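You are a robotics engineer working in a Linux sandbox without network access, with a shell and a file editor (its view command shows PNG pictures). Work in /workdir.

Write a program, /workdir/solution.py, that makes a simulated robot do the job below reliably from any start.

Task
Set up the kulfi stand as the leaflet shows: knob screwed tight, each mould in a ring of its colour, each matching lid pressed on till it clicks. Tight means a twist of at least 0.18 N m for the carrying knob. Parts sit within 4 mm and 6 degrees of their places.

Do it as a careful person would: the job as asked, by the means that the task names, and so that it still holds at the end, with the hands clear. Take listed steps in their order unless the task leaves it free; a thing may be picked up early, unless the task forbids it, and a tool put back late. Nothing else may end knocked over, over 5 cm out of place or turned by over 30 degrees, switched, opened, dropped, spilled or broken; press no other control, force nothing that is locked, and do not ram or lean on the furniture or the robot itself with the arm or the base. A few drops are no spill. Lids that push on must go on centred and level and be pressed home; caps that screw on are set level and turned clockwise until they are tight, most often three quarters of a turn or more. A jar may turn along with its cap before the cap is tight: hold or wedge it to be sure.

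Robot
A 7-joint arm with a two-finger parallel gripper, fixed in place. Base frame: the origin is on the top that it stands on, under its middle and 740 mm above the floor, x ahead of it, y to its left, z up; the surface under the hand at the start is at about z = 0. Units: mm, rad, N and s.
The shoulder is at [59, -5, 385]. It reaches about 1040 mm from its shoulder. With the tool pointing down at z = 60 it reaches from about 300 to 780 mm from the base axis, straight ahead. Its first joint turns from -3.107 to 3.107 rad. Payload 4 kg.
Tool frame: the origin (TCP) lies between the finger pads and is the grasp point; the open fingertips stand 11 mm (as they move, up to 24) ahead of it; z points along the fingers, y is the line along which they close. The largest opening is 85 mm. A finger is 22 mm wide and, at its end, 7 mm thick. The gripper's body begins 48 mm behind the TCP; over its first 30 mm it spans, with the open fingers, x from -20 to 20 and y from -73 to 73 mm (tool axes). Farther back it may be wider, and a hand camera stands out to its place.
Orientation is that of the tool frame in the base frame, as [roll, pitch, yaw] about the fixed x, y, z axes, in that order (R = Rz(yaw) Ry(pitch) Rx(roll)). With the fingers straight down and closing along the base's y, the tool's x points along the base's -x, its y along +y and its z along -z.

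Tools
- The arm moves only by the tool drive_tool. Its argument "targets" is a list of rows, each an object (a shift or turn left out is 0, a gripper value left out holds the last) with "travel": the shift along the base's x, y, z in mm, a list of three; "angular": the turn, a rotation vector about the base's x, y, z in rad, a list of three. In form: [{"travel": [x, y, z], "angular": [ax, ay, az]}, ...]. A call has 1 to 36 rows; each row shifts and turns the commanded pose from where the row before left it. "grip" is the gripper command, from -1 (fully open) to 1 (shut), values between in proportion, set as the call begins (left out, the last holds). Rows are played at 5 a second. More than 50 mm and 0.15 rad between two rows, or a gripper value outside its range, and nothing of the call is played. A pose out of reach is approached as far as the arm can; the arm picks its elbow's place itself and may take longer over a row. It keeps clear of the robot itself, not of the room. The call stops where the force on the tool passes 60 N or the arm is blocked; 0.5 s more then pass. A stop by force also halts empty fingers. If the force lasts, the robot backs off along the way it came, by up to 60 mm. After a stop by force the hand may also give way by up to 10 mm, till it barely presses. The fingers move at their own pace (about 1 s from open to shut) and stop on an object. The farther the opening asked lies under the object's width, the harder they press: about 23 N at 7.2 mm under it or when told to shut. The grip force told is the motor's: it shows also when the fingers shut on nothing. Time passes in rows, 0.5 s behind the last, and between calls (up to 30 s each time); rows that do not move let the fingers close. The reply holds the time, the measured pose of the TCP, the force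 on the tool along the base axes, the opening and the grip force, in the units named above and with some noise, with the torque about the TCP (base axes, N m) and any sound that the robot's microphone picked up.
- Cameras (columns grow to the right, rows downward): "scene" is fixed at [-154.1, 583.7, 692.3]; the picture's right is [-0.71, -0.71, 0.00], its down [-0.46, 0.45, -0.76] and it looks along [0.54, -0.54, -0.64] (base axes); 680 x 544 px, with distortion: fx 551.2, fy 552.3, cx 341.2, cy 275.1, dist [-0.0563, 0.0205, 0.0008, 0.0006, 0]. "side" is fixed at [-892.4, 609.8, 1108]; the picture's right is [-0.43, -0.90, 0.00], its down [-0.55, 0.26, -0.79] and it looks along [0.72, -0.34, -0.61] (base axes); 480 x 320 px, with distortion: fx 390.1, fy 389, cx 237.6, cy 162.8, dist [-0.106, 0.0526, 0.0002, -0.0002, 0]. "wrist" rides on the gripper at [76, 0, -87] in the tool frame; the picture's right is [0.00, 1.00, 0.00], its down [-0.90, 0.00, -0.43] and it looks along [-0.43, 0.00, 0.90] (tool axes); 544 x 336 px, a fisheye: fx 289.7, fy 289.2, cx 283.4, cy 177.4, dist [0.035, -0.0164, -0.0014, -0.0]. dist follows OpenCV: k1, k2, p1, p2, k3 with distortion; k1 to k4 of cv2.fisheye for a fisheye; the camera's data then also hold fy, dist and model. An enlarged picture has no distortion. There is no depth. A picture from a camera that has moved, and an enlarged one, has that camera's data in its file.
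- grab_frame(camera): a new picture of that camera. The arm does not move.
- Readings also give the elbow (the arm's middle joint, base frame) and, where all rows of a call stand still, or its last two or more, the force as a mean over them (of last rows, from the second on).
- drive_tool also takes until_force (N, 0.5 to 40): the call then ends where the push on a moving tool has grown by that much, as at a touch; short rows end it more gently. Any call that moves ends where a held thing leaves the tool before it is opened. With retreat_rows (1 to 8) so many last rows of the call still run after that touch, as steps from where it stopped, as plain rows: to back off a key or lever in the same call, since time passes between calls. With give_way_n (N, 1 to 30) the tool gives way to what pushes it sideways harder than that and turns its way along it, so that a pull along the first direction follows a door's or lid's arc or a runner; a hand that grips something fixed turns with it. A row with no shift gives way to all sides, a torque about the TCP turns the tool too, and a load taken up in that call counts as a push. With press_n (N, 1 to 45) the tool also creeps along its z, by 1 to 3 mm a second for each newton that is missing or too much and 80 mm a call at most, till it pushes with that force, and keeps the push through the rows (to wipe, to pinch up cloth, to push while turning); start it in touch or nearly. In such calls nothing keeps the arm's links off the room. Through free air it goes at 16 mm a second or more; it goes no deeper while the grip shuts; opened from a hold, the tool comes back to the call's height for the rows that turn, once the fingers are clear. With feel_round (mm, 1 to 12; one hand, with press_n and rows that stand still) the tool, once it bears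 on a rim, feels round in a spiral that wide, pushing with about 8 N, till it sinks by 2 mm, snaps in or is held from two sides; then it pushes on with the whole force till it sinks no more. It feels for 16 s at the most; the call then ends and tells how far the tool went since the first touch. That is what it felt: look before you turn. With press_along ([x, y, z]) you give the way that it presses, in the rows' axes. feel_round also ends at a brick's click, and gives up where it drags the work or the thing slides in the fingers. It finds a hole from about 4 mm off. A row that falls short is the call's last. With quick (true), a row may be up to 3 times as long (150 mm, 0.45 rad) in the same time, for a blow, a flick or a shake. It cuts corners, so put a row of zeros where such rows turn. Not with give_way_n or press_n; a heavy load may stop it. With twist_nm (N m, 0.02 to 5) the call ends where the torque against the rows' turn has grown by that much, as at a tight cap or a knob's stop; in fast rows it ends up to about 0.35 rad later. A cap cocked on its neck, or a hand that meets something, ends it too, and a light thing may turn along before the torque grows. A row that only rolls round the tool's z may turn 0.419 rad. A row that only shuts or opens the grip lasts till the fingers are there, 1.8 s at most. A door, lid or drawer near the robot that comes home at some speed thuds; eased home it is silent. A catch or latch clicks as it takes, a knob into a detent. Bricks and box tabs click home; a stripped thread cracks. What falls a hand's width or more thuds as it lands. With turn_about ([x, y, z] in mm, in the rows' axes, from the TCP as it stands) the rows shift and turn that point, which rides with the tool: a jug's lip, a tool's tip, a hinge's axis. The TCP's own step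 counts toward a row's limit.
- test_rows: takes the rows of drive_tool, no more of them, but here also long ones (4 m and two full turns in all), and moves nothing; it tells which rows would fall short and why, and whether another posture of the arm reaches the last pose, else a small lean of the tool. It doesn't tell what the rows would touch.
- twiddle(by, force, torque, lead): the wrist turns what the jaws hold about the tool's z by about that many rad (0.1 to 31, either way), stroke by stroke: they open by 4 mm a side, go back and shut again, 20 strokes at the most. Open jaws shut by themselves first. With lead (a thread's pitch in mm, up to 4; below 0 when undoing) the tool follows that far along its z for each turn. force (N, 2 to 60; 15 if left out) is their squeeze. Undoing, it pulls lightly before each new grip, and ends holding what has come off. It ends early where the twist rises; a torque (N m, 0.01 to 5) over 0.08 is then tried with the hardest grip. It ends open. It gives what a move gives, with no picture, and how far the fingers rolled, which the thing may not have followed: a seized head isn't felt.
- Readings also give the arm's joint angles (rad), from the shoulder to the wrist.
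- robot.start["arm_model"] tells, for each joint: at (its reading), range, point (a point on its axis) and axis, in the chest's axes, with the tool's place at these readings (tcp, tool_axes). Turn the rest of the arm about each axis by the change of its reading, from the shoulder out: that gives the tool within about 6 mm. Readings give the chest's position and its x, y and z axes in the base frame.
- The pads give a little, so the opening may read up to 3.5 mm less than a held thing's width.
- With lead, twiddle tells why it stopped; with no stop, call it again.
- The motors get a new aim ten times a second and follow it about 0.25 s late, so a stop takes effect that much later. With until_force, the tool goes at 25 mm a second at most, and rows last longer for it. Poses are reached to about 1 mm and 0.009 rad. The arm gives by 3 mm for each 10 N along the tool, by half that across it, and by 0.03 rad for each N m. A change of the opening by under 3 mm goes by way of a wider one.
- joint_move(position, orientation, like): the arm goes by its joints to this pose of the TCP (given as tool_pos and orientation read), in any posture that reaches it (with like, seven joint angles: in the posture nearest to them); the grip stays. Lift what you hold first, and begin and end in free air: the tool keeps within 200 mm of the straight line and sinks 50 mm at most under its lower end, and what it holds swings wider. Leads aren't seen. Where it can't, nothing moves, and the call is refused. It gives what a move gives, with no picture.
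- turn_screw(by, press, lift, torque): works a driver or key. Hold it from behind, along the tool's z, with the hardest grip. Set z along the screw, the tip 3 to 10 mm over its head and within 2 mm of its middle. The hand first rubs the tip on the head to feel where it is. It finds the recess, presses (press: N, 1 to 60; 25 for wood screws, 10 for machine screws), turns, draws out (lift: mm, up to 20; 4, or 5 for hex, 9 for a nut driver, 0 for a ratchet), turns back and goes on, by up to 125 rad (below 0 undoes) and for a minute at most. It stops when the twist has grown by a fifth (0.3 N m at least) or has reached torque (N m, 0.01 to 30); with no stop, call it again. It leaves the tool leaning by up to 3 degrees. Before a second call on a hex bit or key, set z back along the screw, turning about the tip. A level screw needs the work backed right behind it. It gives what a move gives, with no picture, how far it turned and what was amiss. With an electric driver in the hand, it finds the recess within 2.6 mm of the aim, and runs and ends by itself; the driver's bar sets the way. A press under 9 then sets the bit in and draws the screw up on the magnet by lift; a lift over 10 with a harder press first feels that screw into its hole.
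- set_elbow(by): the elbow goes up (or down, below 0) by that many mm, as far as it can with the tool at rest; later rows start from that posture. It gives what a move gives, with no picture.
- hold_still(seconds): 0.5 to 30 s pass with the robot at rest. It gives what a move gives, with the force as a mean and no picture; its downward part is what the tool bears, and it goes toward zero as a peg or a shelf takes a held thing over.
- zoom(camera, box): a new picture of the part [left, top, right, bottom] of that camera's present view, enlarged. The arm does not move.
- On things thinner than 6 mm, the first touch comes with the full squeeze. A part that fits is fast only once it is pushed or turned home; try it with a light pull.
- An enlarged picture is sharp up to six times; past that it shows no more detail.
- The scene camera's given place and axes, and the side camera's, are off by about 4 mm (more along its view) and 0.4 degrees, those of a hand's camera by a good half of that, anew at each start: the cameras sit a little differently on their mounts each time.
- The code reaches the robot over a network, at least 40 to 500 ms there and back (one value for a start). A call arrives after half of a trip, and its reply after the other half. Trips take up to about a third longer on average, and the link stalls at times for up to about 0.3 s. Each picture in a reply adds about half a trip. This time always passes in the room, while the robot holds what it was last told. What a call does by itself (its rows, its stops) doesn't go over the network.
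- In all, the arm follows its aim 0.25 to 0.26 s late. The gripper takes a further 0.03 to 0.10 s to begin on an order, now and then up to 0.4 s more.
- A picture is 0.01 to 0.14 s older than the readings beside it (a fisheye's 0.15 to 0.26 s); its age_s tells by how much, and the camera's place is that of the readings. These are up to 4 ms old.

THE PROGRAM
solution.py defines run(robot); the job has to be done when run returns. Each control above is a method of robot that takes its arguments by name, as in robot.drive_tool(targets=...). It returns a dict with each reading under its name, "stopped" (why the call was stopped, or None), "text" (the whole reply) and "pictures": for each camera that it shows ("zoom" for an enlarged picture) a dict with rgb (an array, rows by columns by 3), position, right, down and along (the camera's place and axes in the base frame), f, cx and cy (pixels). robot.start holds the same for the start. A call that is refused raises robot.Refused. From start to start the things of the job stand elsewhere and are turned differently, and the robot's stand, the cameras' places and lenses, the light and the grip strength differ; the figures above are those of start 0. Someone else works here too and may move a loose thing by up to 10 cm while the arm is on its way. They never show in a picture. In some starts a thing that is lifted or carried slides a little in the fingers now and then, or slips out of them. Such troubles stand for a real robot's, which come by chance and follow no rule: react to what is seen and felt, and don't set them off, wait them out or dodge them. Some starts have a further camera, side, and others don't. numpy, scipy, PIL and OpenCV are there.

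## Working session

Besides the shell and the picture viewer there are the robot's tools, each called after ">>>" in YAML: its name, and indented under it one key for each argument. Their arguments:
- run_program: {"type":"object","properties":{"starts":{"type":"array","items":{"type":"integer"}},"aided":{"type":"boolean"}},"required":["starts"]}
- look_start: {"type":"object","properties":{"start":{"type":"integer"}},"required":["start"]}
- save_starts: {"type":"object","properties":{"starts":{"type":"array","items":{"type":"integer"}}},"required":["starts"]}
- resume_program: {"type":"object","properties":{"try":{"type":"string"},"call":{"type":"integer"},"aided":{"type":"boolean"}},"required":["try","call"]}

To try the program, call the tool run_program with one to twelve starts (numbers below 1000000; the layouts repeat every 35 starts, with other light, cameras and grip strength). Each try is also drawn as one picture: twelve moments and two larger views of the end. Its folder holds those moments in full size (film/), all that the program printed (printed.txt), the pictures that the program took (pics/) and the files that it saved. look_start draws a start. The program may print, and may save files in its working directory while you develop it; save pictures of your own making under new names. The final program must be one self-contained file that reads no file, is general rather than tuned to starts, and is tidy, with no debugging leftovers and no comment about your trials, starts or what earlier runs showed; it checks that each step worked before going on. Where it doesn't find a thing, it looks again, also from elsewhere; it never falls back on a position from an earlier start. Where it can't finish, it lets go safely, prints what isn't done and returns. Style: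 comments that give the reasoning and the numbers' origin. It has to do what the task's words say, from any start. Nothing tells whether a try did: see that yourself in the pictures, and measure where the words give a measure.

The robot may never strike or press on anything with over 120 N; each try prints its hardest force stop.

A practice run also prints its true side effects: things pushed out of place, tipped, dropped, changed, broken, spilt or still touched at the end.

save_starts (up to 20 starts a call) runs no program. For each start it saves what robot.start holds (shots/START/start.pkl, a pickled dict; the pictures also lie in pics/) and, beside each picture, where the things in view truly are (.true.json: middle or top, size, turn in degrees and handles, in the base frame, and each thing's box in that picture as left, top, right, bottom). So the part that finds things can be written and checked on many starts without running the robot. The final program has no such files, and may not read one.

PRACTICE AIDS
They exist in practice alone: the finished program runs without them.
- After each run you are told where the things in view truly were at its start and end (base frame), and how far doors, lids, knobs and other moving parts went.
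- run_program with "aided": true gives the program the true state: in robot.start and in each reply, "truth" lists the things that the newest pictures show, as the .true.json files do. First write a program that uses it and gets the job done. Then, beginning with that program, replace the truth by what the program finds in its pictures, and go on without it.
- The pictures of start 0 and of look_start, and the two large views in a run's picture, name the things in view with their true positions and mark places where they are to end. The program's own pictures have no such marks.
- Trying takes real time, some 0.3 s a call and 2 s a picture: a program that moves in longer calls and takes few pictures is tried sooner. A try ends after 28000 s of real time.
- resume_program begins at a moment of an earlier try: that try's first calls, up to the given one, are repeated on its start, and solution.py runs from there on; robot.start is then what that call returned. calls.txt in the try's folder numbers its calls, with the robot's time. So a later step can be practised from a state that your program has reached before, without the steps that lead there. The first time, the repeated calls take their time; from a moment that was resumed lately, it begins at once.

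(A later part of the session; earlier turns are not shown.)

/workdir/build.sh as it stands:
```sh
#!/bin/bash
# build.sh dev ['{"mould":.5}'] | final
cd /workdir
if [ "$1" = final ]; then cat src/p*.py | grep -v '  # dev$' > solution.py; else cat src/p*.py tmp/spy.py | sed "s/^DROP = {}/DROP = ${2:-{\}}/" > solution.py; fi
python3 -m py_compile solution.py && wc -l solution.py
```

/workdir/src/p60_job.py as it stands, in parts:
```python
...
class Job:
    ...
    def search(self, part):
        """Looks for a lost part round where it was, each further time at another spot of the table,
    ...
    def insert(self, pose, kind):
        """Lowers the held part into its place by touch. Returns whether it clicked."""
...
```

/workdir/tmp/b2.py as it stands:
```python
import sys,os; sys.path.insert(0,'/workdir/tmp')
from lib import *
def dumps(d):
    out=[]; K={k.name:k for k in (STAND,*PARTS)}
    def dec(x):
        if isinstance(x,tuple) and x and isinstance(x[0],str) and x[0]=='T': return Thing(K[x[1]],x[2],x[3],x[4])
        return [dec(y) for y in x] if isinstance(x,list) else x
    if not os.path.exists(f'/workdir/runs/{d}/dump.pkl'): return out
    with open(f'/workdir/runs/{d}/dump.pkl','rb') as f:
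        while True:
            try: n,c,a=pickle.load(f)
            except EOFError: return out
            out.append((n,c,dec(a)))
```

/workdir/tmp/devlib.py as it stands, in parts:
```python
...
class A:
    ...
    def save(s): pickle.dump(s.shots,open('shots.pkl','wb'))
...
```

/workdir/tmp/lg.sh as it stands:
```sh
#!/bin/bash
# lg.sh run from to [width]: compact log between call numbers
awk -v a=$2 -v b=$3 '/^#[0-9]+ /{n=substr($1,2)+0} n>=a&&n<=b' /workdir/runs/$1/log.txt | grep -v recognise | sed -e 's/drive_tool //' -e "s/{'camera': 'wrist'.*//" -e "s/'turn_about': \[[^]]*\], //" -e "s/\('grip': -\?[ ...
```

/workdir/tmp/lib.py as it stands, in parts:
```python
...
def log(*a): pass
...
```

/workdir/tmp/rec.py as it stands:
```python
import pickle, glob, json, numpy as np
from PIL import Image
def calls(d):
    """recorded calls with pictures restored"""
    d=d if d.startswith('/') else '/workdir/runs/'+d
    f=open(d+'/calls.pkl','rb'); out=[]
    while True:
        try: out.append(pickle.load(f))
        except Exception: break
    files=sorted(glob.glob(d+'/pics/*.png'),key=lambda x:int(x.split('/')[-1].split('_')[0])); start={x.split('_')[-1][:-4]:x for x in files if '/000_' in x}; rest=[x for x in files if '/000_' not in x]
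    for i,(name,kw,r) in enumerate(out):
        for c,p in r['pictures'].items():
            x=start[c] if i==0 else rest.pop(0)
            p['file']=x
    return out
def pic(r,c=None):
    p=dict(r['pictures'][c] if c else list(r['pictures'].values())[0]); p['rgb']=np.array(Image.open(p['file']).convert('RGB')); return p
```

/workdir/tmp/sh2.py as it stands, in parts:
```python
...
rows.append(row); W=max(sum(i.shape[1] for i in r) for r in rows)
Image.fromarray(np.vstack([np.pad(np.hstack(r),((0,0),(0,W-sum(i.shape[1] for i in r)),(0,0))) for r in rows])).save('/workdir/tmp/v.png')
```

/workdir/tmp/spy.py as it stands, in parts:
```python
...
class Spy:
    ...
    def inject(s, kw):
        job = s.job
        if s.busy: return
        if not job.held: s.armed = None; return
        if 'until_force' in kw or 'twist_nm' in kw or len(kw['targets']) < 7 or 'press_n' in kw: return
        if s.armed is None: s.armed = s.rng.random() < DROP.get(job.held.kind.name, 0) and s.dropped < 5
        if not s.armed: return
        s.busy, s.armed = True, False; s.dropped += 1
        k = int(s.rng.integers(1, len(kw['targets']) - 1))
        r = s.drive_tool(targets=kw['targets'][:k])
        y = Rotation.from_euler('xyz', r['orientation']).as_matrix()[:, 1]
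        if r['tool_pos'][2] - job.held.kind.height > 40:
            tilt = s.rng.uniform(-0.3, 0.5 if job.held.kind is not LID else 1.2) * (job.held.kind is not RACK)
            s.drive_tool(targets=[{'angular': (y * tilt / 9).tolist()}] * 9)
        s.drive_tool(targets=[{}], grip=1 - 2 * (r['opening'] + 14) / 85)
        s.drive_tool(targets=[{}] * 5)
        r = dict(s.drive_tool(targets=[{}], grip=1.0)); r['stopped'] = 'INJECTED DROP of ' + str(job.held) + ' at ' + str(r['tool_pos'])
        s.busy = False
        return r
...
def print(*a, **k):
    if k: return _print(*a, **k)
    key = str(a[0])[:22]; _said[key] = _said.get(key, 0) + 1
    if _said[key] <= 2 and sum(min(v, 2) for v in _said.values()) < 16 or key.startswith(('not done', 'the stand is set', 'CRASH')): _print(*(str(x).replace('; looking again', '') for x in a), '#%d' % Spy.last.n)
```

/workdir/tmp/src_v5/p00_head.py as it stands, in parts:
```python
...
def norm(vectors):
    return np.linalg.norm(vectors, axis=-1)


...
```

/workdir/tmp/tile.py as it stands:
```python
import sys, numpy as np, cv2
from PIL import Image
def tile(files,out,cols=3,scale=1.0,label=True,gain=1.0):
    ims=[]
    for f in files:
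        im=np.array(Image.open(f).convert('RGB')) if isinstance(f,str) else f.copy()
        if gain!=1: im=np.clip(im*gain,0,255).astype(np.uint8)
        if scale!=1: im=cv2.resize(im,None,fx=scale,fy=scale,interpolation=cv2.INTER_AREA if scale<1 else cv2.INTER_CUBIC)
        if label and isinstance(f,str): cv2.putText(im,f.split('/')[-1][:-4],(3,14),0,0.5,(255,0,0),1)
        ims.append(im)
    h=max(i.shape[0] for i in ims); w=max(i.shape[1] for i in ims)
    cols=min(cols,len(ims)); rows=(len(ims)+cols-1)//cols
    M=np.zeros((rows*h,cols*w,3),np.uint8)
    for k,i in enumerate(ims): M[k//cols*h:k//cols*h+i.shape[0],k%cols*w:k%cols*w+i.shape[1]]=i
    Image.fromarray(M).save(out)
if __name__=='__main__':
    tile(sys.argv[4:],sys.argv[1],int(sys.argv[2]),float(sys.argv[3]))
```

>>> run_program:
  starts: [5,2,9,26]
  aided: true

```text
start 5: the program ran to its end; ended at 455 s after 182 calls; force stops 0; side effects: none; picture: runs/032_start5/film.png
truly, at the start (base frame, mm): kulfi stand middle [396.0, 21.0, 44.0], turned -45.0 degrees; spacer tube middle [593.0, 24.0, 18.0], turned -160.0 degrees; ring rack middle [207.0, 176.0, 15.0], turned -40.0 degrees; kulfi mould middle [528.0, -114.0, 40.0], turned 140.0 degrees; kulfi mould middle [529.0, -227.0, 40.0], turned 8.0 degrees; kulfi mould middle [381.0, 255.0, 40.0], turned 141.0 degrees; kulfi mould middle [298.0, -188.0, 40.0], turned 91.0 degrees; kulfi mould middle [710.0, -87.0, 40.0], turned -138.0 degrees; kulfi mould middle [641.0, -28.0, 40.0], turned 33.0 degrees; carrying knob middle [538.0, 57.0, 29.0], turned -138.0 degrees; mould lid middle [352.0, -109.0, 7.0], turned -43.0 degrees; mould lid middle [435.0, -285.0, 7.0], turned -68.0 degrees; mould lid middle [660.0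, -159.0, 7.0], turned 83.0 degrees; mould lid middle [628.0, -237.0, 7.0], turned -33.0 degrees; mould lid middle [717.0, 51.0, 7.0], turned -99.0 degrees; mould lid middle [562.0, -52.0, 7.0], turned -47.0 degrees
truly, at the end (base frame, mm): kulfi stand middle [396.0, 21.0, 44.0], turned -45.0 degrees; spacer tube middle [562.0, -110.0, 18.0], turned -160.0 degrees; ring rack middle [207.0, 176.0, 15.0], turned -40.0 degrees; kulfi mould middle [387.0, 188.0, 40.0], turned 140.0 degrees; kulfi mould middle [529.0, -227.0, 40.0], turned 8.0 degrees; kulfi mould middle [381.0, 255.0, 40.0], turned 141.0 degrees; kulfi mould middle [298.0, -188.0, 40.0], turned 91.0 degrees; kulfi mould middle [710.0, -87.0, 40.0], turned -138.0 degrees; kulfi mould middle [641.0, -28.0, 40.0], turned 33.0 degrees; carrying knob middle [533.0, 78.0, 29.0], turned -136.0 degrees; mould lid middle [423.0, -174.0, 7.0], turned -41.0 degrees; mould lid middle [436.0, -289.0, 7.0], turned -68.0 degrees; mould lid middle [660.0, -159.0, 7.0], turned 83.0 degrees; mould lid middle [628.0, -237.0, 7.0], turned -33.0 degrees; mould lid middle [717.0, 51.0, 7.0], turned -99.0 degrees; mould lid middle [540.0, -29.0, 7.0], turned -52.0 degrees
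lid 27 52 ['0.0']
lid 52 77 ['0.0']
lid 77 103 ['0.0']
mould 103 129 ['0.0']
knob 129 155 ['0.0']
spacer 155 181 ['0.0']

start 2: the program ran to its end; ended at 486 s after 211 calls; force stops 0; side effects: none; picture: runs/032_start2/film.png
truly, at the start (base frame, mm): kulfi stand middle [420.0, -58.0, 44.0], turned -138.0 degrees; spacer tube middle [489.0, 126.0, 18.0], turned 98.0 degrees; ring rack middle [226.0, 110.0, 15.0], turned -48.0 degrees; kulfi mould middle [685.0, -168.0, 40.0], turned -152.0 degrees; kulfi mould middle [574.0, -25.0, 40.0], turned -178.0 degrees; kulfi mould middle [623.0, 45.0, 40.0], turned 15.0 degrees; kulfi mould middle [413.0, -229.0, 40.0], turned -45.0 degrees; kulfi mould middle [849.0, -10.0, 40.0], turned -104.0 degrees; kulfi mould middle [796.0, 68.0, 40.0], turned -113.0 degrees; carrying knob middle [321.0, 276.0, 29.0], turned -94.0 degrees; mould lid middle [448.0, -313.0, 7.0], turned 178.0 degrees; mould lid middle [744.0, -100.0, 7.0], turned -9.0 degrees; mould lid middle [653.0, -239.0, 7.0], turned 175.0 degrees; mould lid middle [589.0, -287.0, 7.0], turned -71.0 degrees; mould lid middle [493.0, -192.0, 7.0], turned -22.0 degrees; mould lid middle [602.0, -150.0, 7.0], turned -44.0 degrees
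truly, at the end (base frame, mm): kulfi stand middle [420.0, -58.0, 44.0], turned -138.0 degrees; spacer tube middle [482.0, 110.0, 18.0], turned 97.0 degrees; ring rack middle [226.0, 110.0, 15.0], turned -48.0 degrees; kulfi mould middle [685.0, -168.0, 40.0], turned -152.0 degrees; kulfi mould middle [608.0, -181.0, 40.0], turned -178.0 degrees; kulfi mould middle [623.0, 45.0, 40.0], turned 15.0 degrees; kulfi mould middle [413.0, -229.0, 40.0], turned -45.0 degrees; kulfi mould middle [849.0, -10.0, 40.0], turned -104.0 degrees; kulfi mould middle [796.0, 68.0, 40.0], turned -113.0 degrees; carrying knob middle [463.0, 59.0, 29.0], turned -95.0 degrees; mould lid middle [552.0, -145.0, 7.0], turned 178.0 degrees; mould lid middle [744.0, -100.0, 7.0], turned -9.0 degrees; mould lid middle [653.0, -239.0, 7.0], turned 175.0 degrees; mould lid middle [589.0, -287.0, 7.0], turned -71.0 degrees; mould lid middle [508.0, -189.0, 7.0], turned -21.0 degrees; mould lid middle [524.0, -255.0, 7.0], turned 161.0 degrees
lid 29 56 ['0.0']
lid 56 110 ['3.1', '0.0']
lid 110 135 ['0.0']
mould 135 160 ['0.0']
knob 160 185 ['0.0']
spacer 185 210 ['0.0']

start 9: the program ran to its end; ended at 553 s after 233 calls; force stops 0; side effects: none; picture: runs/032_start9/film.png
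truly, at the start (base frame, mm): kulfi stand middle [446.0, -62.0, 44.0], turned -46.0 degrees; spacer tube middle [698.0, 13.0, 18.0], turned -7.0 degrees; ring rack middle [255.0, 106.0, 15.0], turned -29.0 degrees; kulfi mould middle [546.0, -181.0, 40.0], turned 82.0 degrees; kulfi mould middle [777.0, 122.0, 40.0], turned 41.0 degrees; kulfi mould middle [622.0, -156.0, 40.0], turned -102.0 degrees; kulfi mould middle [648.0, -369.0, 40.0], turned 166.0 degrees; kulfi mould middle [795.0, -150.0, 40.0], turned 170.0 degrees; kulfi mould middle [599.0, 42.0, 40.0], turned -81.0 degrees; carrying knob middle [446.0, 157.0, 29.0], turned -46.0 degrees; mould lid middle [370.0, -224.0, 7.0], turned -158.0 degrees; mould lid middle [680.0, -101.0, 7.0], turned 119.0 degrees; mould lid middle [685.0, -214.0, 7.0], turned 38.0 degrees; mould lid middle [597.0, -244.0, 7.0], turned 153.0 degrees; mould lid middle [429.0, -391.0, 7.0], turned 167.0 degrees; mould lid middle [452.0, -273.0, 7.0], turned 84.0 degrees
truly, at the end (base frame, mm): kulfi stand middle [446.0, -62.0, 44.0], turned -46.0 degrees; spacer tube middle [696.0, 14.0, 18.0], turned -6.0 degrees; ring rack middle [255.0, 106.0, 15.0], turned -29.0 degrees; kulfi mould middle [542.0, -180.0, 40.0], turned 82.0 degrees; kulfi mould middle [777.0, 122.0, 40.0], turned 41.0 degrees; kulfi mould middle [622.0, -156.0, 40.0], turned -102.0 degrees; kulfi mould middle [648.0, -369.0, 40.0], turned 166.0 degrees; kulfi mould middle [795.0, -150.0, 40.0], turned 170.0 degrees; kulfi mould middle [599.0, 42.0, 40.0], turned -81.0 degrees; carrying knob middle [445.0, 97.0, 29.0], turned -47.0 degrees; mould lid middle [606.0, -58.0, 7.0], turned -158.0 degrees; mould lid middle [680.0, -101.0, 7.0], turned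 119.0 degrees; mould lid middle [685.0, -214.0, 7.0], turned 38.0 degrees; mould lid middle [542.0, -297.0, 7.0], turned 153.0 degrees; mould lid middle [429.0, -391.0, 7.0], turned 167.0 degrees; mould lid middle [437.0, -239.0, 7.0], turned 135.0 degrees
lid 28 53 ['0.0']
lid 53 129 ['3.1', '1.6', '0.0']
lid 129 155 ['0.0']
mould 155 180 ['0.0']
knob 180 206 ['0.0']
spacer 206 232 ['0.0']

start 26: the program ran to its end; ended at 427 s after 194 calls; force stops 0; side effects: none; picture: runs/032_start26/film.png
truly, at the start (base frame, mm): kulfi stand middle [500.0, -90.0, 44.0], turned -50.0 degrees; spacer tube middle [656.0, 6.0, 18.0], turned -131.0 degrees; ring rack middle [408.0, 158.0, 15.0], turned -21.0 degrees; kulfi mould middle [628.0, -289.0, 40.0], turned -97.0 degrees; kulfi mould middle [767.0, -44.0, 40.0], turned 61.0 degrees; kulfi mould middle [758.0, -158.0, 40.0], turned -23.0 degrees; kulfi mould middle [529.0, -397.0, 40.0], turned 59.0 degrees; kulfi mould middle [903.0, -91.0, 40.0], turned -153.0 degrees; kulfi mould middle [671.0, -140.0, 40.0], turned 44.0 degrees; carrying knob middle [691.0, -76.0, 29.0], turned 94.0 degrees; mould lid middle [574.0, -240.0, 7.0], turned -56.0 degrees; mould lid middle [742.0, -277.0, 7.0], turned 120.0 degrees; mould lid middle [648.0, -391.0, 7.0], turned 166.0 degrees; mould lid middle [353.0, -218.0, 7.0], turned -112.0 degrees; mould lid middle [423.0, -321.0, 7.0], turned -66.0 degrees; mould lid middle [866.0, -167.0, 7.0], turned -150.0 degrees
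truly, at the end (base frame, mm): kulfi stand middle [500.0, -90.0, 44.0], turned -50.0 degrees; spacer tube middle [529.0, 69.0, 18.0], turned -130.0 degrees; ring rack middle [408.0, 158.0, 15.0], turned -21.0 degrees; kulfi mould middle [628.0, -289.0, 40.0], turned -97.0 degrees; kulfi mould middle [767.0, -44.0, 40.0], turned 61.0 degrees; kulfi mould middle [758.0, -158.0, 40.0], turned -23.0 degrees; kulfi mould middle [529.0, -397.0, 40.0], turned 59.0 degrees; kulfi mould middle [903.0, -91.0, 40.0], turned -153.0 degrees; kulfi mould middle [655.0, -134.0, 40.0], turned 44.0 degrees; carrying knob middle [693.0, -74.0, 29.0], turned 94.0 degrees; mould lid middle [574.0, -240.0, 7.0], turned -56.0 degrees; mould lid middle [742.0, -277.0, 7.0], turned 120.0 degrees; mould lid middle [648.0, -391.0, 7.0], turned 166.0 degrees; mould lid middle [394.0, -185.0, 7.0], turned -112.0 degrees; mould lid middle [422.0, -321.0, 7.0], turned -66.0 degrees; mould lid middle [866.0, -167.0, 7.0], turned -150.0 degrees
lid 28 66 ['0.0', '0.0']
lid 66 91 ['0.0']
lid 91 117 ['0.0']
mould 117 142 ['0.0']
knob 142 167 ['0.0']
spacer 167 193 ['0.0']
```

```bash
cd /workdir && sed -i 's/s.dropped < 5/s.dropped < 7/' tmp/spy.py && ./build.sh dev '{"mould":0.25,"lid":0.3,"spacer":0.4,"knob":0.4,"rack":0.15}' && cat > tmp/ev.sh <<'E'
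#!/bin/bash
# ev.sh run [from to]: the notable events
/workdir/tmp/lg.sh $1 ${2:-0} ${3:-99999} 400 | awk '/^#[0-9]+ /{n=$1; if ($0~/snap|thud|crack/ && $0!~/until_force|press_n/) print n, "thud"; next} /TROUBLE|close|nudge|set down|peck|pressed|not tight|askew|Traceback|Error/ || (/^pick/ && /merit -/) {print n, $0}' | sed -e 's/array(//g' -e 's/foot_top_z.*//' -e 's/yaw: [-0-9.]*, //' -e 's/  */ /g' -e 's/\.[0-9][0-9]* /. /2g' -e 's/TROUBLE/!/' | cut -c1-${W:-170}
E
chmod +x tmp/ev.sh
```

```text
1965 solution.py
```

>>> run_program:
  starts: [19,3,12,31,20,7]
  aided: true

```text
start 19: the program ran to its end; ended at 887 s after 449 calls; force stops 0; side effects: none; picture: runs/033_start19/film.png
truly, at the start (base frame, mm): kulfi stand middle [470.0, -64.0, 44.0], turned -45.0 degrees; spacer tube middle [791.0, 98.0, 18.0], turned -52.0 degrees; ring rack middle [316.0, 121.0, 15.0], turned -17.0 degrees; kulfi mould middle [754.0, -95.0, 40.0], turned 119.0 degrees; kulfi mould middle [645.0, -130.0, 40.0], turned 4.0 degrees; kulfi mould middle [704.0, -287.0, 40.0], turned 50.0 degrees; kulfi mould middle [817.0, -150.0, 40.0], turned 72.0 degrees; kulfi mould middle [678.0, -25.0, 40.0], turned -117.0 degrees; kulfi mould middle [510.0, 79.0, 40.0], turned 126.0 degrees; carrying knob middle [581.0, 43.0, 29.0], turned 150.0 degrees; mould lid middle [527.0, -219.0, 7.0], turned -6.0 degrees; mould lid middle [582.0, -287.0, 7.0], turned -31.0 degrees; mould lid middle [705.0, -196.0, 7.0], turned -126.0 degrees; mould lid middle [401.0, -369.0, 7.0], turned 92.0 degrees; mould lid middle [412.0, -182.0, 7.0], turned -136.0 degrees; mould lid middle [759.0, 30.0, 7.0], turned -82.0 degrees
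truly, at the end (base frame, mm): kulfi stand middle [470.0, -64.0, 44.0], turned -45.0 degrees; spacer tube middle [470.0, -63.0, 25.0], turned -54.0 degrees; ring rack middle [470.0, -64.0, 58.0], turned -45.0 degrees; kulfi mould middle [426.0, -21.0, 47.0], turned 64.0 degrees; kulfi mould middle [530.0, -48.0, 47.0], turned -50.0 degrees; kulfi mould middle [487.0, -4.0, 47.0], turned 54.0 degrees; kulfi mould middle [514.0, -107.0, 47.0], turned 40.0 degrees; kulfi mould middle [411.0, -80.0, 47.0], turned -173.0 degrees; kulfi mould middle [455.0, -124.0, 47.0], turned 129.0 degrees; carrying knob middle [470.0, -64.0, 101.0], turned 136.0 degrees; mould lid middle [514.0, -107.0, 84.0], turned 36.0 degrees; mould lid middle [530.0, -48.0, 84.0], turned -26.0 degrees; mould lid middle [487.0, -4.0, 84.0], turned -73.0 degrees; mould lid middle [426.0, -21.0, 84.0], turned 143.0 degrees; mould lid middle [411.0, -80.0, 84.0], turned -144.0 degrees; mould lid middle [455.0, -124.0, 84.0], turned -72.0 degrees
INJECTED DROP of pink mould at [662.6, -229.9, 143.9] #250
the pink mould was dropped #251
the yellow lid is not between the fingers #376
the stand is set up #449

start 3: the program ran to its end; ended at 2815 s after 1329 calls; force stops 0; side effects: none; picture: runs/033_start3/film.png
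truly, at the start (base frame, mm): kulfi stand middle [332.0, -115.0, 44.0], turned 139.0 degrees; spacer tube middle [709.0, 76.0, 18.0], turned 162.0 degrees; ring rack middle [347.0, 187.0, 15.0], turned -18.0 degrees; kulfi mould middle [337.0, -305.0, 40.0], turned 13.0 degrees; kulfi mould middle [518.0, -38.0, 40.0], turned 159.0 degrees; kulfi mould middle [607.0, -22.0, 40.0], turned -63.0 degrees; kulfi mould middle [565.0, -176.0, 40.0], turned 150.0 degrees; kulfi mould middle [703.0, -58.0, 40.0], turned -108.0 degrees; kulfi mould middle [654.0, -191.0, 40.0], turned -134.0 degrees; carrying knob middle [475.0, 54.0, 29.0], turned -128.0 degrees; mould lid middle [557.0, 90.0, 7.0], turned -158.0 degrees; mould lid middle [434.0, -239.0, 7.0], turned -166.0 degrees; mould lid middle [605.0, -242.0, 7.0], turned 46.0 degrees; mould lid middle [408.0, 24.0, 7.0], turned -40.0 degrees; mould lid middle [735.0, -160.0, 7.0], turned -31.0 degrees; mould lid middle [507.0, -278.0, 7.0], turned -130.0 degrees
truly, at the end (base frame, mm): kulfi stand middle [331.0, -115.0, 44.0], turned 139.0 degrees; spacer tube middle [331.0, -115.0, 25.0], turned 163.0 degrees; ring rack middle [331.0, -115.0, 58.0], turned -41.0 degrees; kulfi mould middle [377.0, -156.0, 47.0], turned 139.0 degrees; kulfi mould middle [495.0, -250.0, 18.0], turned -34.0 degrees; kulfi mould middle [319.0, -177.0, 47.0], turned 2.0 degrees; kulfi mould middle [285.0, -75.0, 47.0], turned -89.0 degrees; kulfi mould middle [272.0, -135.0, 47.0], turned -136.0 degrees; kulfi mould middle [344.0, -54.0, 47.0], turned -105.0 degrees; carrying knob middle [331.0, -116.0, 101.0], turned -160.0 degrees; mould lid middle [285.0, -75.0, 84.0], turned -103.0 degrees; mould lid middle [272.0, -135.0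, 84.0], turned 155.0 degrees; mould lid middle [329.0, -139.0, 72.0], turned -41.0 degrees; mould lid middle [377.0, -156.0, 84.0], turned 36.0 degrees; mould lid middle [473.0, -278.0, 23.0], turned -47.0 degrees; mould lid middle [344.0, -54.0, 84.0], turned -101.0 degrees
INJECTED DROP of rack at [343.9, 121.6, 90.6] #56
the rack was dropped #57
INJECTED DROP of green mould at [361.7, -212.5, 157.4] #186
the green mould was dropped #187
INJECTED DROP of green mould at [472.6, -120.0, 106.4] #210
the green mould was dropped #211
INJECTED DROP of yellow mould at [453.9, -66.6, 146.0] #302
the yellow mould was dropped #303
INJECTED DROP of yellow mould at [399.0, -89.2, 182.2] #354
the yellow mould was dropped #355
the yellow lid is not between the fingers #478
INJECTED DROP of pink lid at [322.7, -152.4, 174.0] #524
the pink lid was dropped #525
there is no room to grip the pink lid #573
there is no room to grip the pink lid #588
not done: lid #1329

start 12: the program ran to its end; ended at 1589 s after 738 calls; force stops 0; side effects: none; picture: runs/033_start12/film.png
truly, at the start (base frame, mm): kulfi stand middle [465.0, 295.0, 44.0], turned 0.0 degrees; spacer tube middle [482.0, 418.0, 18.0], turned -56.0 degrees; ring rack middle [239.0, 261.0, 15.0], turned 32.0 degrees; kulfi mould middle [477.0, 476.0, 40.0], turned -158.0 degrees; kulfi mould middle [604.0, 346.0, 40.0], turned -15.0 degrees; kulfi mould middle [678.0, 576.0, 40.0], turned 93.0 degrees; kulfi mould middle [718.0, 310.0, 40.0], turned -85.0 degrees; kulfi mould middle [776.0, 385.0, 40.0], turned 135.0 degrees; kulfi mould middle [622.0, 454.0, 40.0], turned -115.0 degrees; carrying knob middle [202.0, 407.0, 29.0], turned -15.0 degrees; mould lid middle [442.0, 120.0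, 7.0], turned -155.0 degrees; mould lid middle [792.0, 281.0, 7.0], turned -161.0 degrees; mould lid middle [569.0, 61.0, 7.0], turned 146.0 degrees; mould lid middle [742.0, 130.0, 7.0], turned -68.0 degrees; mould lid middle [620.0, 191.0, 7.0], turned -14.0 degrees; mould lid middle [647.0, 269.0, 7.0], turned 24.0 degrees
truly, at the end (base frame, mm): kulfi stand middle [466.0, 295.0, 44.0], turned 0.0 degrees; spacer tube middle [465.0, 295.0, 25.0], turned -58.0 degrees; ring rack middle [465.0, 295.0, 58.0], turned 60.0 degrees; kulfi mould middle [437.0, 316.0, 87.0], turned 169.0 degrees; kulfi mould middle [434.0, 350.0, 48.0], turned -10.0 degrees; kulfi mould middle [404.0, 295.0, 47.0], turned 60.0 degrees; kulfi mould middle [435.0, 241.0, 47.0], turned 155.0 degrees; kulfi mould middle [497.0, 240.0, 47.0], turned 0.0 degrees; kulfi mould middle [527.0, 295.0, 47.0], turned -130.0 degrees; carrying knob middle [465.0, 295.0, 101.0], turned -28.0 degrees; mould lid middle [442.0, 120.0, 7.0], turned -155.0 degrees; mould lid middle [792.0, 281.0, 7.0], turned -161.0 degrees; mould lid middle [569.0, 61.0, 7.0], turned 146.0 degrees; mould lid middle [742.0, 130.0, 7.0], turned -68.0 degrees; mould lid middle [620.0, 191.0, 7.0], turned -14.0 degrees; mould lid middle [647.0, 269.0, 7.0], turned 24.0 degrees
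INJECTED DROP of green mould at [420.8, 300.9, 194.8] #183
the green mould was dropped #184
INJECTED DROP of yellow mould at [635.8, 311.3, 159.6] #241
the yellow mould was dropped #242
INJECTED DROP of yellow mould at [532.3, 141.3, 112.2] #292
the yellow mould was dropped #293
there is no room to grip the green mould #344
there is no room to grip the green mould #359
not done: mould, lid, lid, lid, lid, lid, lid #738

start 31: the program ran to its end; ended at 2919 s after 1146 calls; force stops 0; side effects: none; picture: runs/033_start31/film.png
truly, at the start (base frame, mm): kulfi stand middle [467.0, -50.0, 44.0], turned -45.0 degrees; spacer tube middle [723.0, -69.0, 18.0], turned -74.0 degrees; ring rack middle [235.0, 68.0, 15.0], turned -42.0 degrees; kulfi mould middle [898.0, -116.0, 40.0], turned -172.0 degrees; kulfi mould middle [643.0, -8.0, 40.0], turned 10.0 degrees; kulfi mould middle [671.0, -120.0, 40.0], turned 42.0 degrees; kulfi mould middle [575.0, -130.0, 40.0], turned -11.0 degrees; kulfi mould middle [644.0, -209.0, 40.0], turned -78.0 degrees; kulfi mould middle [881.0, -35.0, 40.0], turned 29.0 degrees; carrying knob middle [485.0, 116.0, 29.0], turned 104.0 degrees; mould lid middle [390.0, -277.0, 7.0], turned 19.0 degrees; mould lid middle [481.0, -251.0, 7.0], turned 10.0 degrees; mould lid middle [664.0, -338.0, 7.0], turned 80.0 degrees; mould lid middle [377.0, -379.0, 7.0], turned -122.0 degrees; mould lid middle [318.0, -120.0, 7.0], turned -124.0 degrees; mould lid middle [773.0, -174.0, 7.0], turned -103.0 degrees
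truly, at the end (base frame, mm): kulfi stand middle [467.0, -49.0, 44.0], turned -44.0 degrees; spacer tube middle [467.0, -48.0, 25.0], turned 54.0 degrees; ring rack middle [466.0, -49.0, 58.0], turned -45.0 degrees; kulfi mould middle [494.0, -43.0, 80.0], turned -159.0 degrees; kulfi mould middle [407.0, -65.0, 47.0], turned 67.0 degrees; kulfi mould middle [482.0, 11.0, 47.0], turned 115.0 degrees; kulfi mould middle [511.0, -92.0, 47.0], turned 28.0 degrees; kulfi mould middle [527.0, -32.0, 48.0], turned -95.0 degrees; kulfi mould middle [451.0, -109.0, 47.0], turned 106.0 degrees; carrying knob middle [467.0, -48.0, 101.0], turned 107.0 degrees; mould lid middle [390.0, -277.0, 7.0], turned 19.0 degrees; mould lid middle [481.0, -251.0, 7.0], turned 10.0 degrees; mould lid middle [664.0, -338.0, 7.0], turned 80.0 degrees; mould lid middle [377.0, -379.0, 7.0], turned -122.0 degrees; mould lid middle [318.0, -120.0, 7.0], turned -124.0 degrees; mould lid middle [773.0, -174.0, 7.0], turned -103.0 degrees
INJECTED DROP of white spacer at [659.6, -64.5, 98.5] #52
the white spacer was dropped #53
the white spacer did not go home #81
the white spacer did not go home #87
INJECTED DROP of yellow mould at [595.4, -136.0, 138.8] #256
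the yellow mould was dropped #257
INJECTED DROP of green mould at [480.9, -15.4, 228.9] #338
the green mould was dropped #339
the green mould is not near [476.  -5.] #358
the green mould is not near [375. -99.] #384
there is no room to grip the green mould #865
not done: mould, lid, lid, lid, lid, lid, lid #1146

start 20: the program ran to its end; ended at 2384 s after 1049 calls; force stops 0; side effects: none; picture: runs/033_start20/film.png
truly, at the start (base frame, mm): kulfi stand middle [492.0, -86.0, 44.0], turned -135.0 degrees; spacer tube middle [749.0, -176.0, 18.0], turned 73.0 degrees; ring rack middle [376.0, 139.0, 15.0], turned -7.0 degrees; kulfi mould middle [664.0, -226.0, 40.0], turned -16.0 degrees; kulfi mould middle [387.0, -228.0, 40.0], turned 148.0 degrees; kulfi mould middle [727.0, -56.0, 40.0], turned 66.0 degrees; kulfi mould middle [645.0, -20.0, 40.0], turned -44.0 degrees; kulfi mould middle [764.0, 11.0, 40.0], turned 82.0 degrees; kulfi mould middle [869.0, -48.0, 40.0], turned -123.0 degrees; carrying knob middle [581.0, 77.0, 29.0], turned 155.0 degrees; mould lid middle [549.0, -213.0, 7.0], turned -56.0 degrees; mould lid middle [443.0, -312.0, 7.0], turned -118.0 degrees; mould lid middle [680.0, -361.0, 7.0], turned -4.0 degrees; mould lid middle [616.0, -408.0, 7.0], turned 162.0 degrees; mould lid middle [779.0, -240.0, 7.0], turned 135.0 degrees; mould lid middle [634.0, -140.0, 7.0], turned -86.0 degrees
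truly, at the end (base frame, mm): kulfi stand middle [492.0, -85.0, 44.0], turned -135.0 degrees; spacer tube middle [493.0, -84.0, 25.0], turned 76.0 degrees; ring rack middle [493.0, -85.0, 58.0], turned 46.0 degrees; kulfi mould middle [536.0, -42.0, 47.0], turned -67.0 degrees; kulfi mould middle [475.0, -25.0, 47.0], turned 149.0 degrees; kulfi mould middle [551.0, -101.0, 47.0], turned 7.0 degrees; kulfi mould middle [448.0, -129.0, 47.0], turned -58.0 degrees; kulfi mould middle [498.0, -132.0, 69.0], turned 69.0 degrees; kulfi mould middle [869.0, -48.0, 40.0], turned -123.0 degrees; carrying knob middle [492.0, -85.0, 101.0], turned 149.0 degrees; mould lid middle [549.0, -213.0, 7.0], turned -56.0 degrees; mould lid middle [443.0, -312.0, 7.0], turned -118.0 degrees; mould lid middle [680.0, -361.0, 7.0], turned -4.0 degrees; mould lid middle [616.0, -408.0, 7.0], turned 162.0 degrees; mould lid middle [779.0, -240.0, 7.0], turned 135.0 degrees; mould lid middle [634.0, -140.0, 7.0], turned -86.0 degrees
INJECTED DROP of rack at [384.6, 119.5, 82.2] #63
the rack was dropped #64
INJECTED DROP of yellow mould at [508.0, -144.7, 211.1] #269
the yellow mould was dropped #270
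the yellow mould is not near [ 527. -161.] #289
the yellow mould is not near [ 374. -102.] #315
not done: mould, mould, lid, lid, lid, lid, lid, lid #1049

start 7: the program ran to its end; ended at 1476 s after 510 calls; force stops 0; side effects: none; picture: runs/033_start7/film.png
truly, at the start (base frame, mm): kulfi stand middle [432.0, -85.0, 44.0], turned -45.0 degrees; spacer tube middle [419.0, 192.0, 18.0], turned -102.0 degrees; ring rack middle [313.0, 96.0, 15.0], turned -40.0 degrees; kulfi mould middle [348.0, -241.0, 40.0], turned -116.0 degrees; kulfi mould middle [450.0, -275.0, 40.0], turned 91.0 degrees; kulfi mould middle [660.0, -198.0, 40.0], turned 118.0 degrees; kulfi mould middle [585.0, -290.0, 40.0], turned -120.0 degrees; kulfi mould middle [743.0, -147.0, 40.0], turned -18.0 degrees; kulfi mould middle [452.0, 141.0, 40.0], turned -126.0 degrees; carrying knob middle [304.0, -195.0, 29.0], turned 10.0 degrees; mould lid middle [643.0, -53.0, 7.0], turned 143.0 degrees; mould lid middle [824.0, -74.0, 7.0], turned -117.0 degrees; mould lid middle [594.0, -161.0, 7.0], turned -23.0 degrees; mould lid middle [505.0, -338.0, 7.0], turned -111.0 degrees; mould lid middle [703.0, -268.0, 7.0], turned 96.0 degrees; mould lid middle [498.0, 43.0, 7.0], turned -49.0 degrees
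truly, at the end (base frame, mm): kulfi stand middle [432.0, -85.0, 44.0], turned -45.0 degrees; spacer tube middle [432.0, -84.0, 25.0], turned -107.0 degrees; ring rack middle [431.0, -85.0, 58.0], turned 83.0 degrees; kulfi mould middle [348.0, -241.0, 40.0], turned -116.0 degrees; kulfi mould middle [450.0, -275.0, 40.0], turned 91.0 degrees; kulfi mould middle [660.0, -198.0, 40.0], turned 118.0 degrees; kulfi mould middle [585.0, -290.0, 40.0], turned -120.0 degrees; kulfi mould middle [743.0, -147.0, 40.0], turned -18.0 degrees; kulfi mould middle [452.0, 141.0, 40.0], turned -126.0 degrees; carrying knob middle [447.0, -25.0, 36.0], turned -36.0 degrees; mould lid middle [643.0, -53.0, 7.0], turned 143.0 degrees; mould lid middle [824.0, -74.0, 7.0], turned -117.0 degrees; mould lid middle [594.0, -161.0, 7.0], turned -23.0 degrees; mould lid middle [505.0, -338.0, 7.0], turned -111.0 degrees; mould lid middle [703.0, -268.0, 7.0], turned 96.0 degrees; mould lid middle [498.0, 43.0, 7.0], turned -49.0 degrees
INJECTED DROP of white spacer at [430.9, -85.4, 146.1] #41
the white spacer was dropped #42
INJECTED DROP of black knob at [303.6, -194.8, 114.4] #87
the black knob was dropped #88
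INJECTED DROP of black knob at [330.7, 76.2, 56.4] #113
the black knob was dropped #114
the black knob is not between the fingers #158
there is no room to grip the black knob #189
there is no room to grip the black knob #205
not done: knob, mould, mould, mould, mould, mould, mould, lid, lid, lid, lid, lid, lid, tightening the knob #510
```

```bash
cd /workdir/tmp && cat > b6.py <<'E'
import sys; sys.path.insert(0,'/workdir/tmp')
from b2 import *
from PIL import Image
rows=[]
for a in sys.argv[1:]:
    d,n=a.split(':'); C=calls(d); Z=[i for i in range(int(n),len(C)) if C[i][0]=='zoom'][:3]; row=[]
    for i in Z:
        im=pic(C[i][2])['rgb']; im=np.clip(im*(150/np.percentile(im,70)),0,255).astype(np.uint8); s=330/max(im.shape[:2]); im=cv2.resize(im,None,fx=s,fy=s,interpolation=cv2.INTER_AREA)
        im=np.pad(im,((0,330-im.shape[0]),(0,330-im.shape[1]),(0,0))); cv2.putText(im,f'{d[4:]} {i}',(4,14),0,.5,(0,255,255)); row.append(im)
    rows.append(np.hstack(row))
Image.fromarray(np.vstack(rows)).save('/workdir/tmp/v.png')
E
for s in 3:524:600 12:292:360 31:338:400 20:269:330 7:113:200; do IFS=: read a b c <<< $s; echo == $a; ./ev.sh 033_start$a $b $c | head -12; done
```

```text
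== 3
#524 ! INJECTED DROP of pink lid at [322.7, -152.4, 174.0]
#538 close [ 328.89 -138. 72. ] ([ 328.03, -138.76, 72.51]), [ 0.07, 0.96, -0.28]), 0.68, ([-1.0, 0.2, 0.5], {centre: [329.0, -139.0, 72.0], tilt: 107, 
#573 pick pink lid [ 327.58 -144. 74.36] merit -inf None
#573 nudge pink lid [ 328.03 -138. 72.51] None
#573 ! there is no room to grip the pink lid
#587 close [ 327.58 -138. 72. ] ([ 328.03, -138.85, 72.44]), [ 0.07, 0.95, -0.29]), 0.69, ([-1.0, 0.1, 0.4], {centre: [329.0, -139.0, 72.0], tilt: 107, 
#588 pick pink lid [ 327.56 -145. 74.35] merit -inf None
#588 nudge pink lid [ 328.03 -138. 72.44] None
#588 ! there is no room to grip the pink lid
== 12
#292 ! INJECTED DROP of yellow mould at [532.3, 141.3, 112.2]
#306 close [533.38 141. 40. ] ([533.25, 141.14, 39.72]), [-0., 0., 1.]), 0.83, ([-0.7, 0.1, -0.3], {centre: [534.0, 141.0, 40.0], tilt: 0, 
#344 pick green mould [418.35 309. 49.99] merit -inf None
#344 nudge green mould [429.46 314. 88.13] None
#344 ! there is no room to grip the green mould
#358 close [442.35 321. 89. ] ([436. , 316.57, 87.27]), [0.13, 0.12, 0.98]), 0.82, ([-0.5, 0.6, 0.3], {centre: [437.0, 316.0, 87.0], tilt: 11, 
#359 pick green mould [431.12 311. 47.94] merit -inf None
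#359 nudge green mould [436.5 316. 87.27] None
#359 ! there is no room to grip the green mould
== 31
#338 ! INJECTED DROP of green mould at [480.9, -15.4, 228.9]
#352 close [496.11 -52. 47. ] ([496.38, -52. , 50.38]), [-0.01, 0.01, -1. ]), 0.53, ([2.4, -9.9, -29.6], {centre: [494.0, -43.0, 80.0], tilt: 43, 
#358 close [ 702.11 -152. 40. ] ([ 703.35, -152.83, 19.58]), [ 0.83, -0.55, 0.11]), 0.09, ([192.3, -60.8, -27.4], {centre: [511.0, -92.0, 47.0], tilt: 0, 
#358 ! the green mould is not near [476. -5.]
#372 close [488.9 -72. 89. ] ([491.03, -66.89, 87.53]), [ 0.02, -0.16, 0.99]), 0.55, ([-3.0, -23.9, 7.5], {centre: [494.0, -43.0, 80.0], tilt: 43, 
#378 close [516.9 -62. 47. ] ([512.41, -59.52, 25. ]), [ 0.98, -0.15, -0.15]), 0.46, ([-14.6, -27.5, -22.9], {centre: [527.0, -32.0, 48.0], tilt: 3, 
#384 close [ 596.9 -302. 40. ] ([ 598.99, -303.59, 28.21]), [ 0.85, -0.52, -0.03]), 0.08, ([88.0, -211.6, -18.8], {centre: [511.0, -92.0, 47.0], tilt: 0, 
#384 ! the green mould is not near [375. -99.]
#398 close [554. -16.48 128. ] ([550.86, -17.41, 96.44]), [-0.83, -0.48, 0.29]), 0.37, ([23.9, 14.6, 48.4], {centre: [527.0, -32.0, 48.0], tilt: 3, 
== 20
#269 ! INJECTED DROP of yellow mould at [508.0, -144.7, 211.1]
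#283 close [ 481.24 -115. 47. ] ([ 480.05, -115.15, 47.72]), [0.04, 0.01, 1. ]), 0.59, ([-17.9, 16.8, -21.3], {centre: [498.0, -132.0, 69.0], tilt: 43, 
#289 close [ 499.24 -133. 65.44] ([ 497.51, -131.13, 68.69]), [-0.68, 0.73, -0.04]), 0.61, ([-0.5, 0.9, -0.3], {centre: [498.0, -132.0, 69.0], tilt: 43, 
#289 ! the yellow mould is not near [ 527. -161.]
#303 close [ 479.99 -149. 128. ] ([ 479.27, -146.11, 90.99]), [ 0.84, 0.54, -0.02]), 0.52, ([-18.7, -14.1, 22.0], {centre: [498.0, -132.0, 69.0], tilt: 43, 
#309 close [491.99 -77. 128. ] ([495.47, -79.99, 108.73]), [-0.06, -1. , 0.07]), 0.49, ([-2.5, 52.0, 39.7], {centre: [498.0, -132.0, 69.0], tilt: 43, 
#315 close [ 517.99 -125. 23.44] ([ 519.06, -119.03, 23.32]), [ 0.63, -0.78, 0.06]), 0.54, ([-31.9, -18.0, -23.7], {centre: [551.0, -101.0, 47.0], tilt: 0, 
#315 ! the yellow mould is not near [ 374. -102.]
#329 close [498.27 -99. 23.44] ([498.43, -98.39, 22.06]), [ 0. , -0.85, 0.16]), 0.45, ([0.4, 33.6, -46.9], {centre: [498.0, -132.0, 69.0], tilt: 43, 
== 7
#113 ! INJECTED DROP of black knob at [330.7, 76.2, 56.4]
#127 close [343.38 36. 13.72] ([342.87, 37.35, 13.87]), [-0.71, 0.69, 0.11]), 0.75, ([-0.1, 0.4, -0.1], {centre: [343.0, 37.0, 14.0], tilt: 84, 
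#128 pick black knob [363.21 17. 10.94] merit -32. [327. 52. 29. 2. -0. 0. ]
#134 set down black knob 0.0 6 [366. 144. 0. ] -22. [365. 131. 57. 1. 1. 0. ]
#152 close [367.9 144. 28. ] ([367.56, 144.09, 28.61]), [0., 0., 1.]), 0.92, ([-0.4, 0.1, -0.4], {centre: [368.0, 144.0, 29.0], tilt: 0, 
#158 ! the black knob is not between the fingers
#174 ! INJECTED DROP of black knob at [432.0, -82.5, 163.6]
#188 close [445.7 -21. 28. ] ([446.79, -24.58, 36. ]), [ 0.05, -0.01, -1. ]), 0.76, ([-0.2, 0.4, 0.2], {centre: [447.0, -25.0, 36.0], tilt: 178, 
#189 pick black knob [445.45 -24. 64.67] merit -inf None
#189 nudge black knob [446.79 -24. 36. ] None
#189 ! there is no room to grip the black knob
```

```bash
cd /workdir/tmp && python3 b6.py 033_start3:532 033_start12:352 033_start31:346 033_start20:284 033_start7:182 && python3 -c "
from PIL import Image; im=Image.open('v.png'); a=Image.new('RGB',(1980,990)); a.paste(im.crop((0,0,990,990)),(0,0)); a.paste(im.crop((0,990,990,1650)),(990,0)); a.resize((1500,750),Image.LANCZOS).save('v.png')"; ./ev.sh 033_start12 183 240 | head; ./ev.sh 033_start31 52 120 | head;  ./ev.sh 033_start3 600 1329 | grep -v 'close\|pick pink\|None\|no room' | head -20
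```

```text
#183 ! INJECTED DROP of green mould at [420.8, 300.9, 194.8]
#198 close [439.48 318. 89. ] ([429.46, 314.65, 88.13]), [0.28, 0.12, 0.95]), 0.82, ([-0.5, 0.7, 0.1], {centre: [430.0, 314.0, 88.0], tilt: 17, 
#52 ! INJECTED DROP of white spacer at [659.6, -64.5, 98.5]
#66 close [648.43 -84. 18. ] ([649.53, -84. , 18.12]), [-0.01, 0.01, 1. ]), 0.86, ([0.5, -0.6, 0.1], {centre: [649.0, -84.0, 18.0], tilt: 0, 
#81 ! the white spacer did not go home
#87 ! the white spacer did not go home
#614 ! the pink lid is not near [ 328. -145.]
#640 ! the pink lid is not near [380. -82.]
#667 ! the pink lid is not near [ 131. -322.]
#701 ! the pink lid is not to be made out in the hand
#704 ! the pink lid is not to be made out in the hand
#707 ! the pink lid is not to be made out in the hand
#708 set down pink lid -0.0 6 [ 542. -171. 0. ] 20. [ 546. -166. 30. 0. -0. 0. ]
#737 ! the pink lid is not near [ 542. -171.]
#763 ! the pink lid is not near [380. -82.]
#784 set down pink lid 0.0 6 [ 473. -249. 0. ] 2. [ 481. -239. 25. -2. 0. 0. ]
#815 ! the pink lid is not near [ 474. -251.]
#842 ! the pink lid is not near [380. -82.]
#868 ! the pink lid is not near [ 639. -357.]
#895 ! the pink lid is not near [ 131. -322.]
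#915 set down pink lid 0.0 6 [ 513. -234. 0. ] 1. [ 522. -225. 23. -2. 0. 0. ]
#961 ! the pink lid is not near [ 325. -141.]
#988 ! the pink lid is not near [380. -82.]
#1015 ! the pink lid is not near [ 131. -322.]
#1041 ! the pink lid is not near [ 639. -357.]
#1067 ! the pink lid is not near [278. 247.]
```

View /workdir/tmp/v.png

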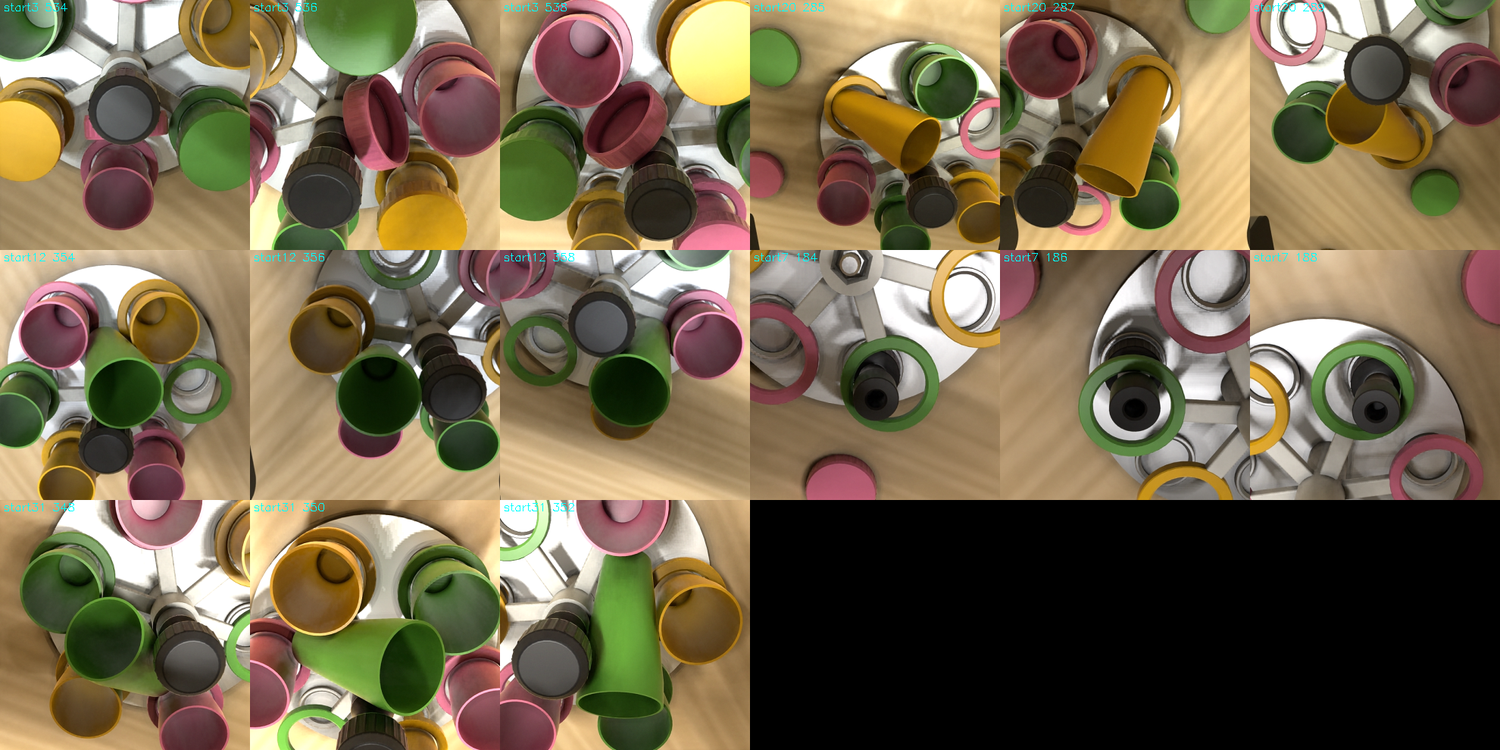

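```bash
cd /workdir/tmp && cat > b7.py <<'E'
import sys,os; sys.path.insert(0,'/workdir/tmp')
from lib import *
N=0
for d in sorted(os.listdir('../runs')):
    if not os.path.exists(f'../runs/{d}/log.txt') or not os.path.exists(f'../runs/{d}/calls.pkl'): continue
    L=open(f'../runs/{d}/log.txt').read()
    if 'INJECTED' in L or 'snap' not in L: continue
    N+=1
    for m in re.finditer(r'^#(\d+) .*(the held thing left the tool)',L,re.M):
        n=int(m[1]); C=calls(d); T0=[r for a,k,r in C[:n] if r.get('truth')][-1]['truth']; p=np.array(C[n][2]['tool_pos'])
        st=[t for r in (x[2] for x in C[:n]) if r.get('truth') for t in r['truth'] if t['name']=='kulfi stand'][-1]
        what=re.findall(r'^place (\w+ \w+)',L[:m.start()],re.M)[-1]
        after=re.search(r"centre': (\[.*?\]), 'yaw': \S+ 'tilt': (\d+)",L[m.end():])
        print(d,what,'hand %.0f from stand, z %.0f'%(norm(p[:2]-st['centre'][:2]),p[2]),'-> lies %.0f from stand, z %.0f tilt %s'%(norm(np.array(eval(after[1]))[:2]-st['centre'][:2]),eval(after[1])[2],after[2]) if after else '')
print(N)
E
python3 b7.py
```

```text
020_start32 yellow lid hand 128 from stand, z 151 -> lies 63 from stand, z 84 tilt 0
030_start25 white spacer hand 170 from stand, z 141 -> lies 254 from stand, z 15 tilt 0
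030_start28 pink lid hand 327 from stand, z 174 -> lies 62 from stand, z 84 tilt 0
030_start30 yellow mould hand 158 from stand, z 159 -> lies 332 from stand, z 40 tilt 0
031_start14 green lid hand 52 from stand, z 175 -> lies 166 from stand, z 7 tilt 0
031_start5 yellow lid hand 84 from stand, z 172 -> lies 122 from stand, z 7 tilt 180
46
```

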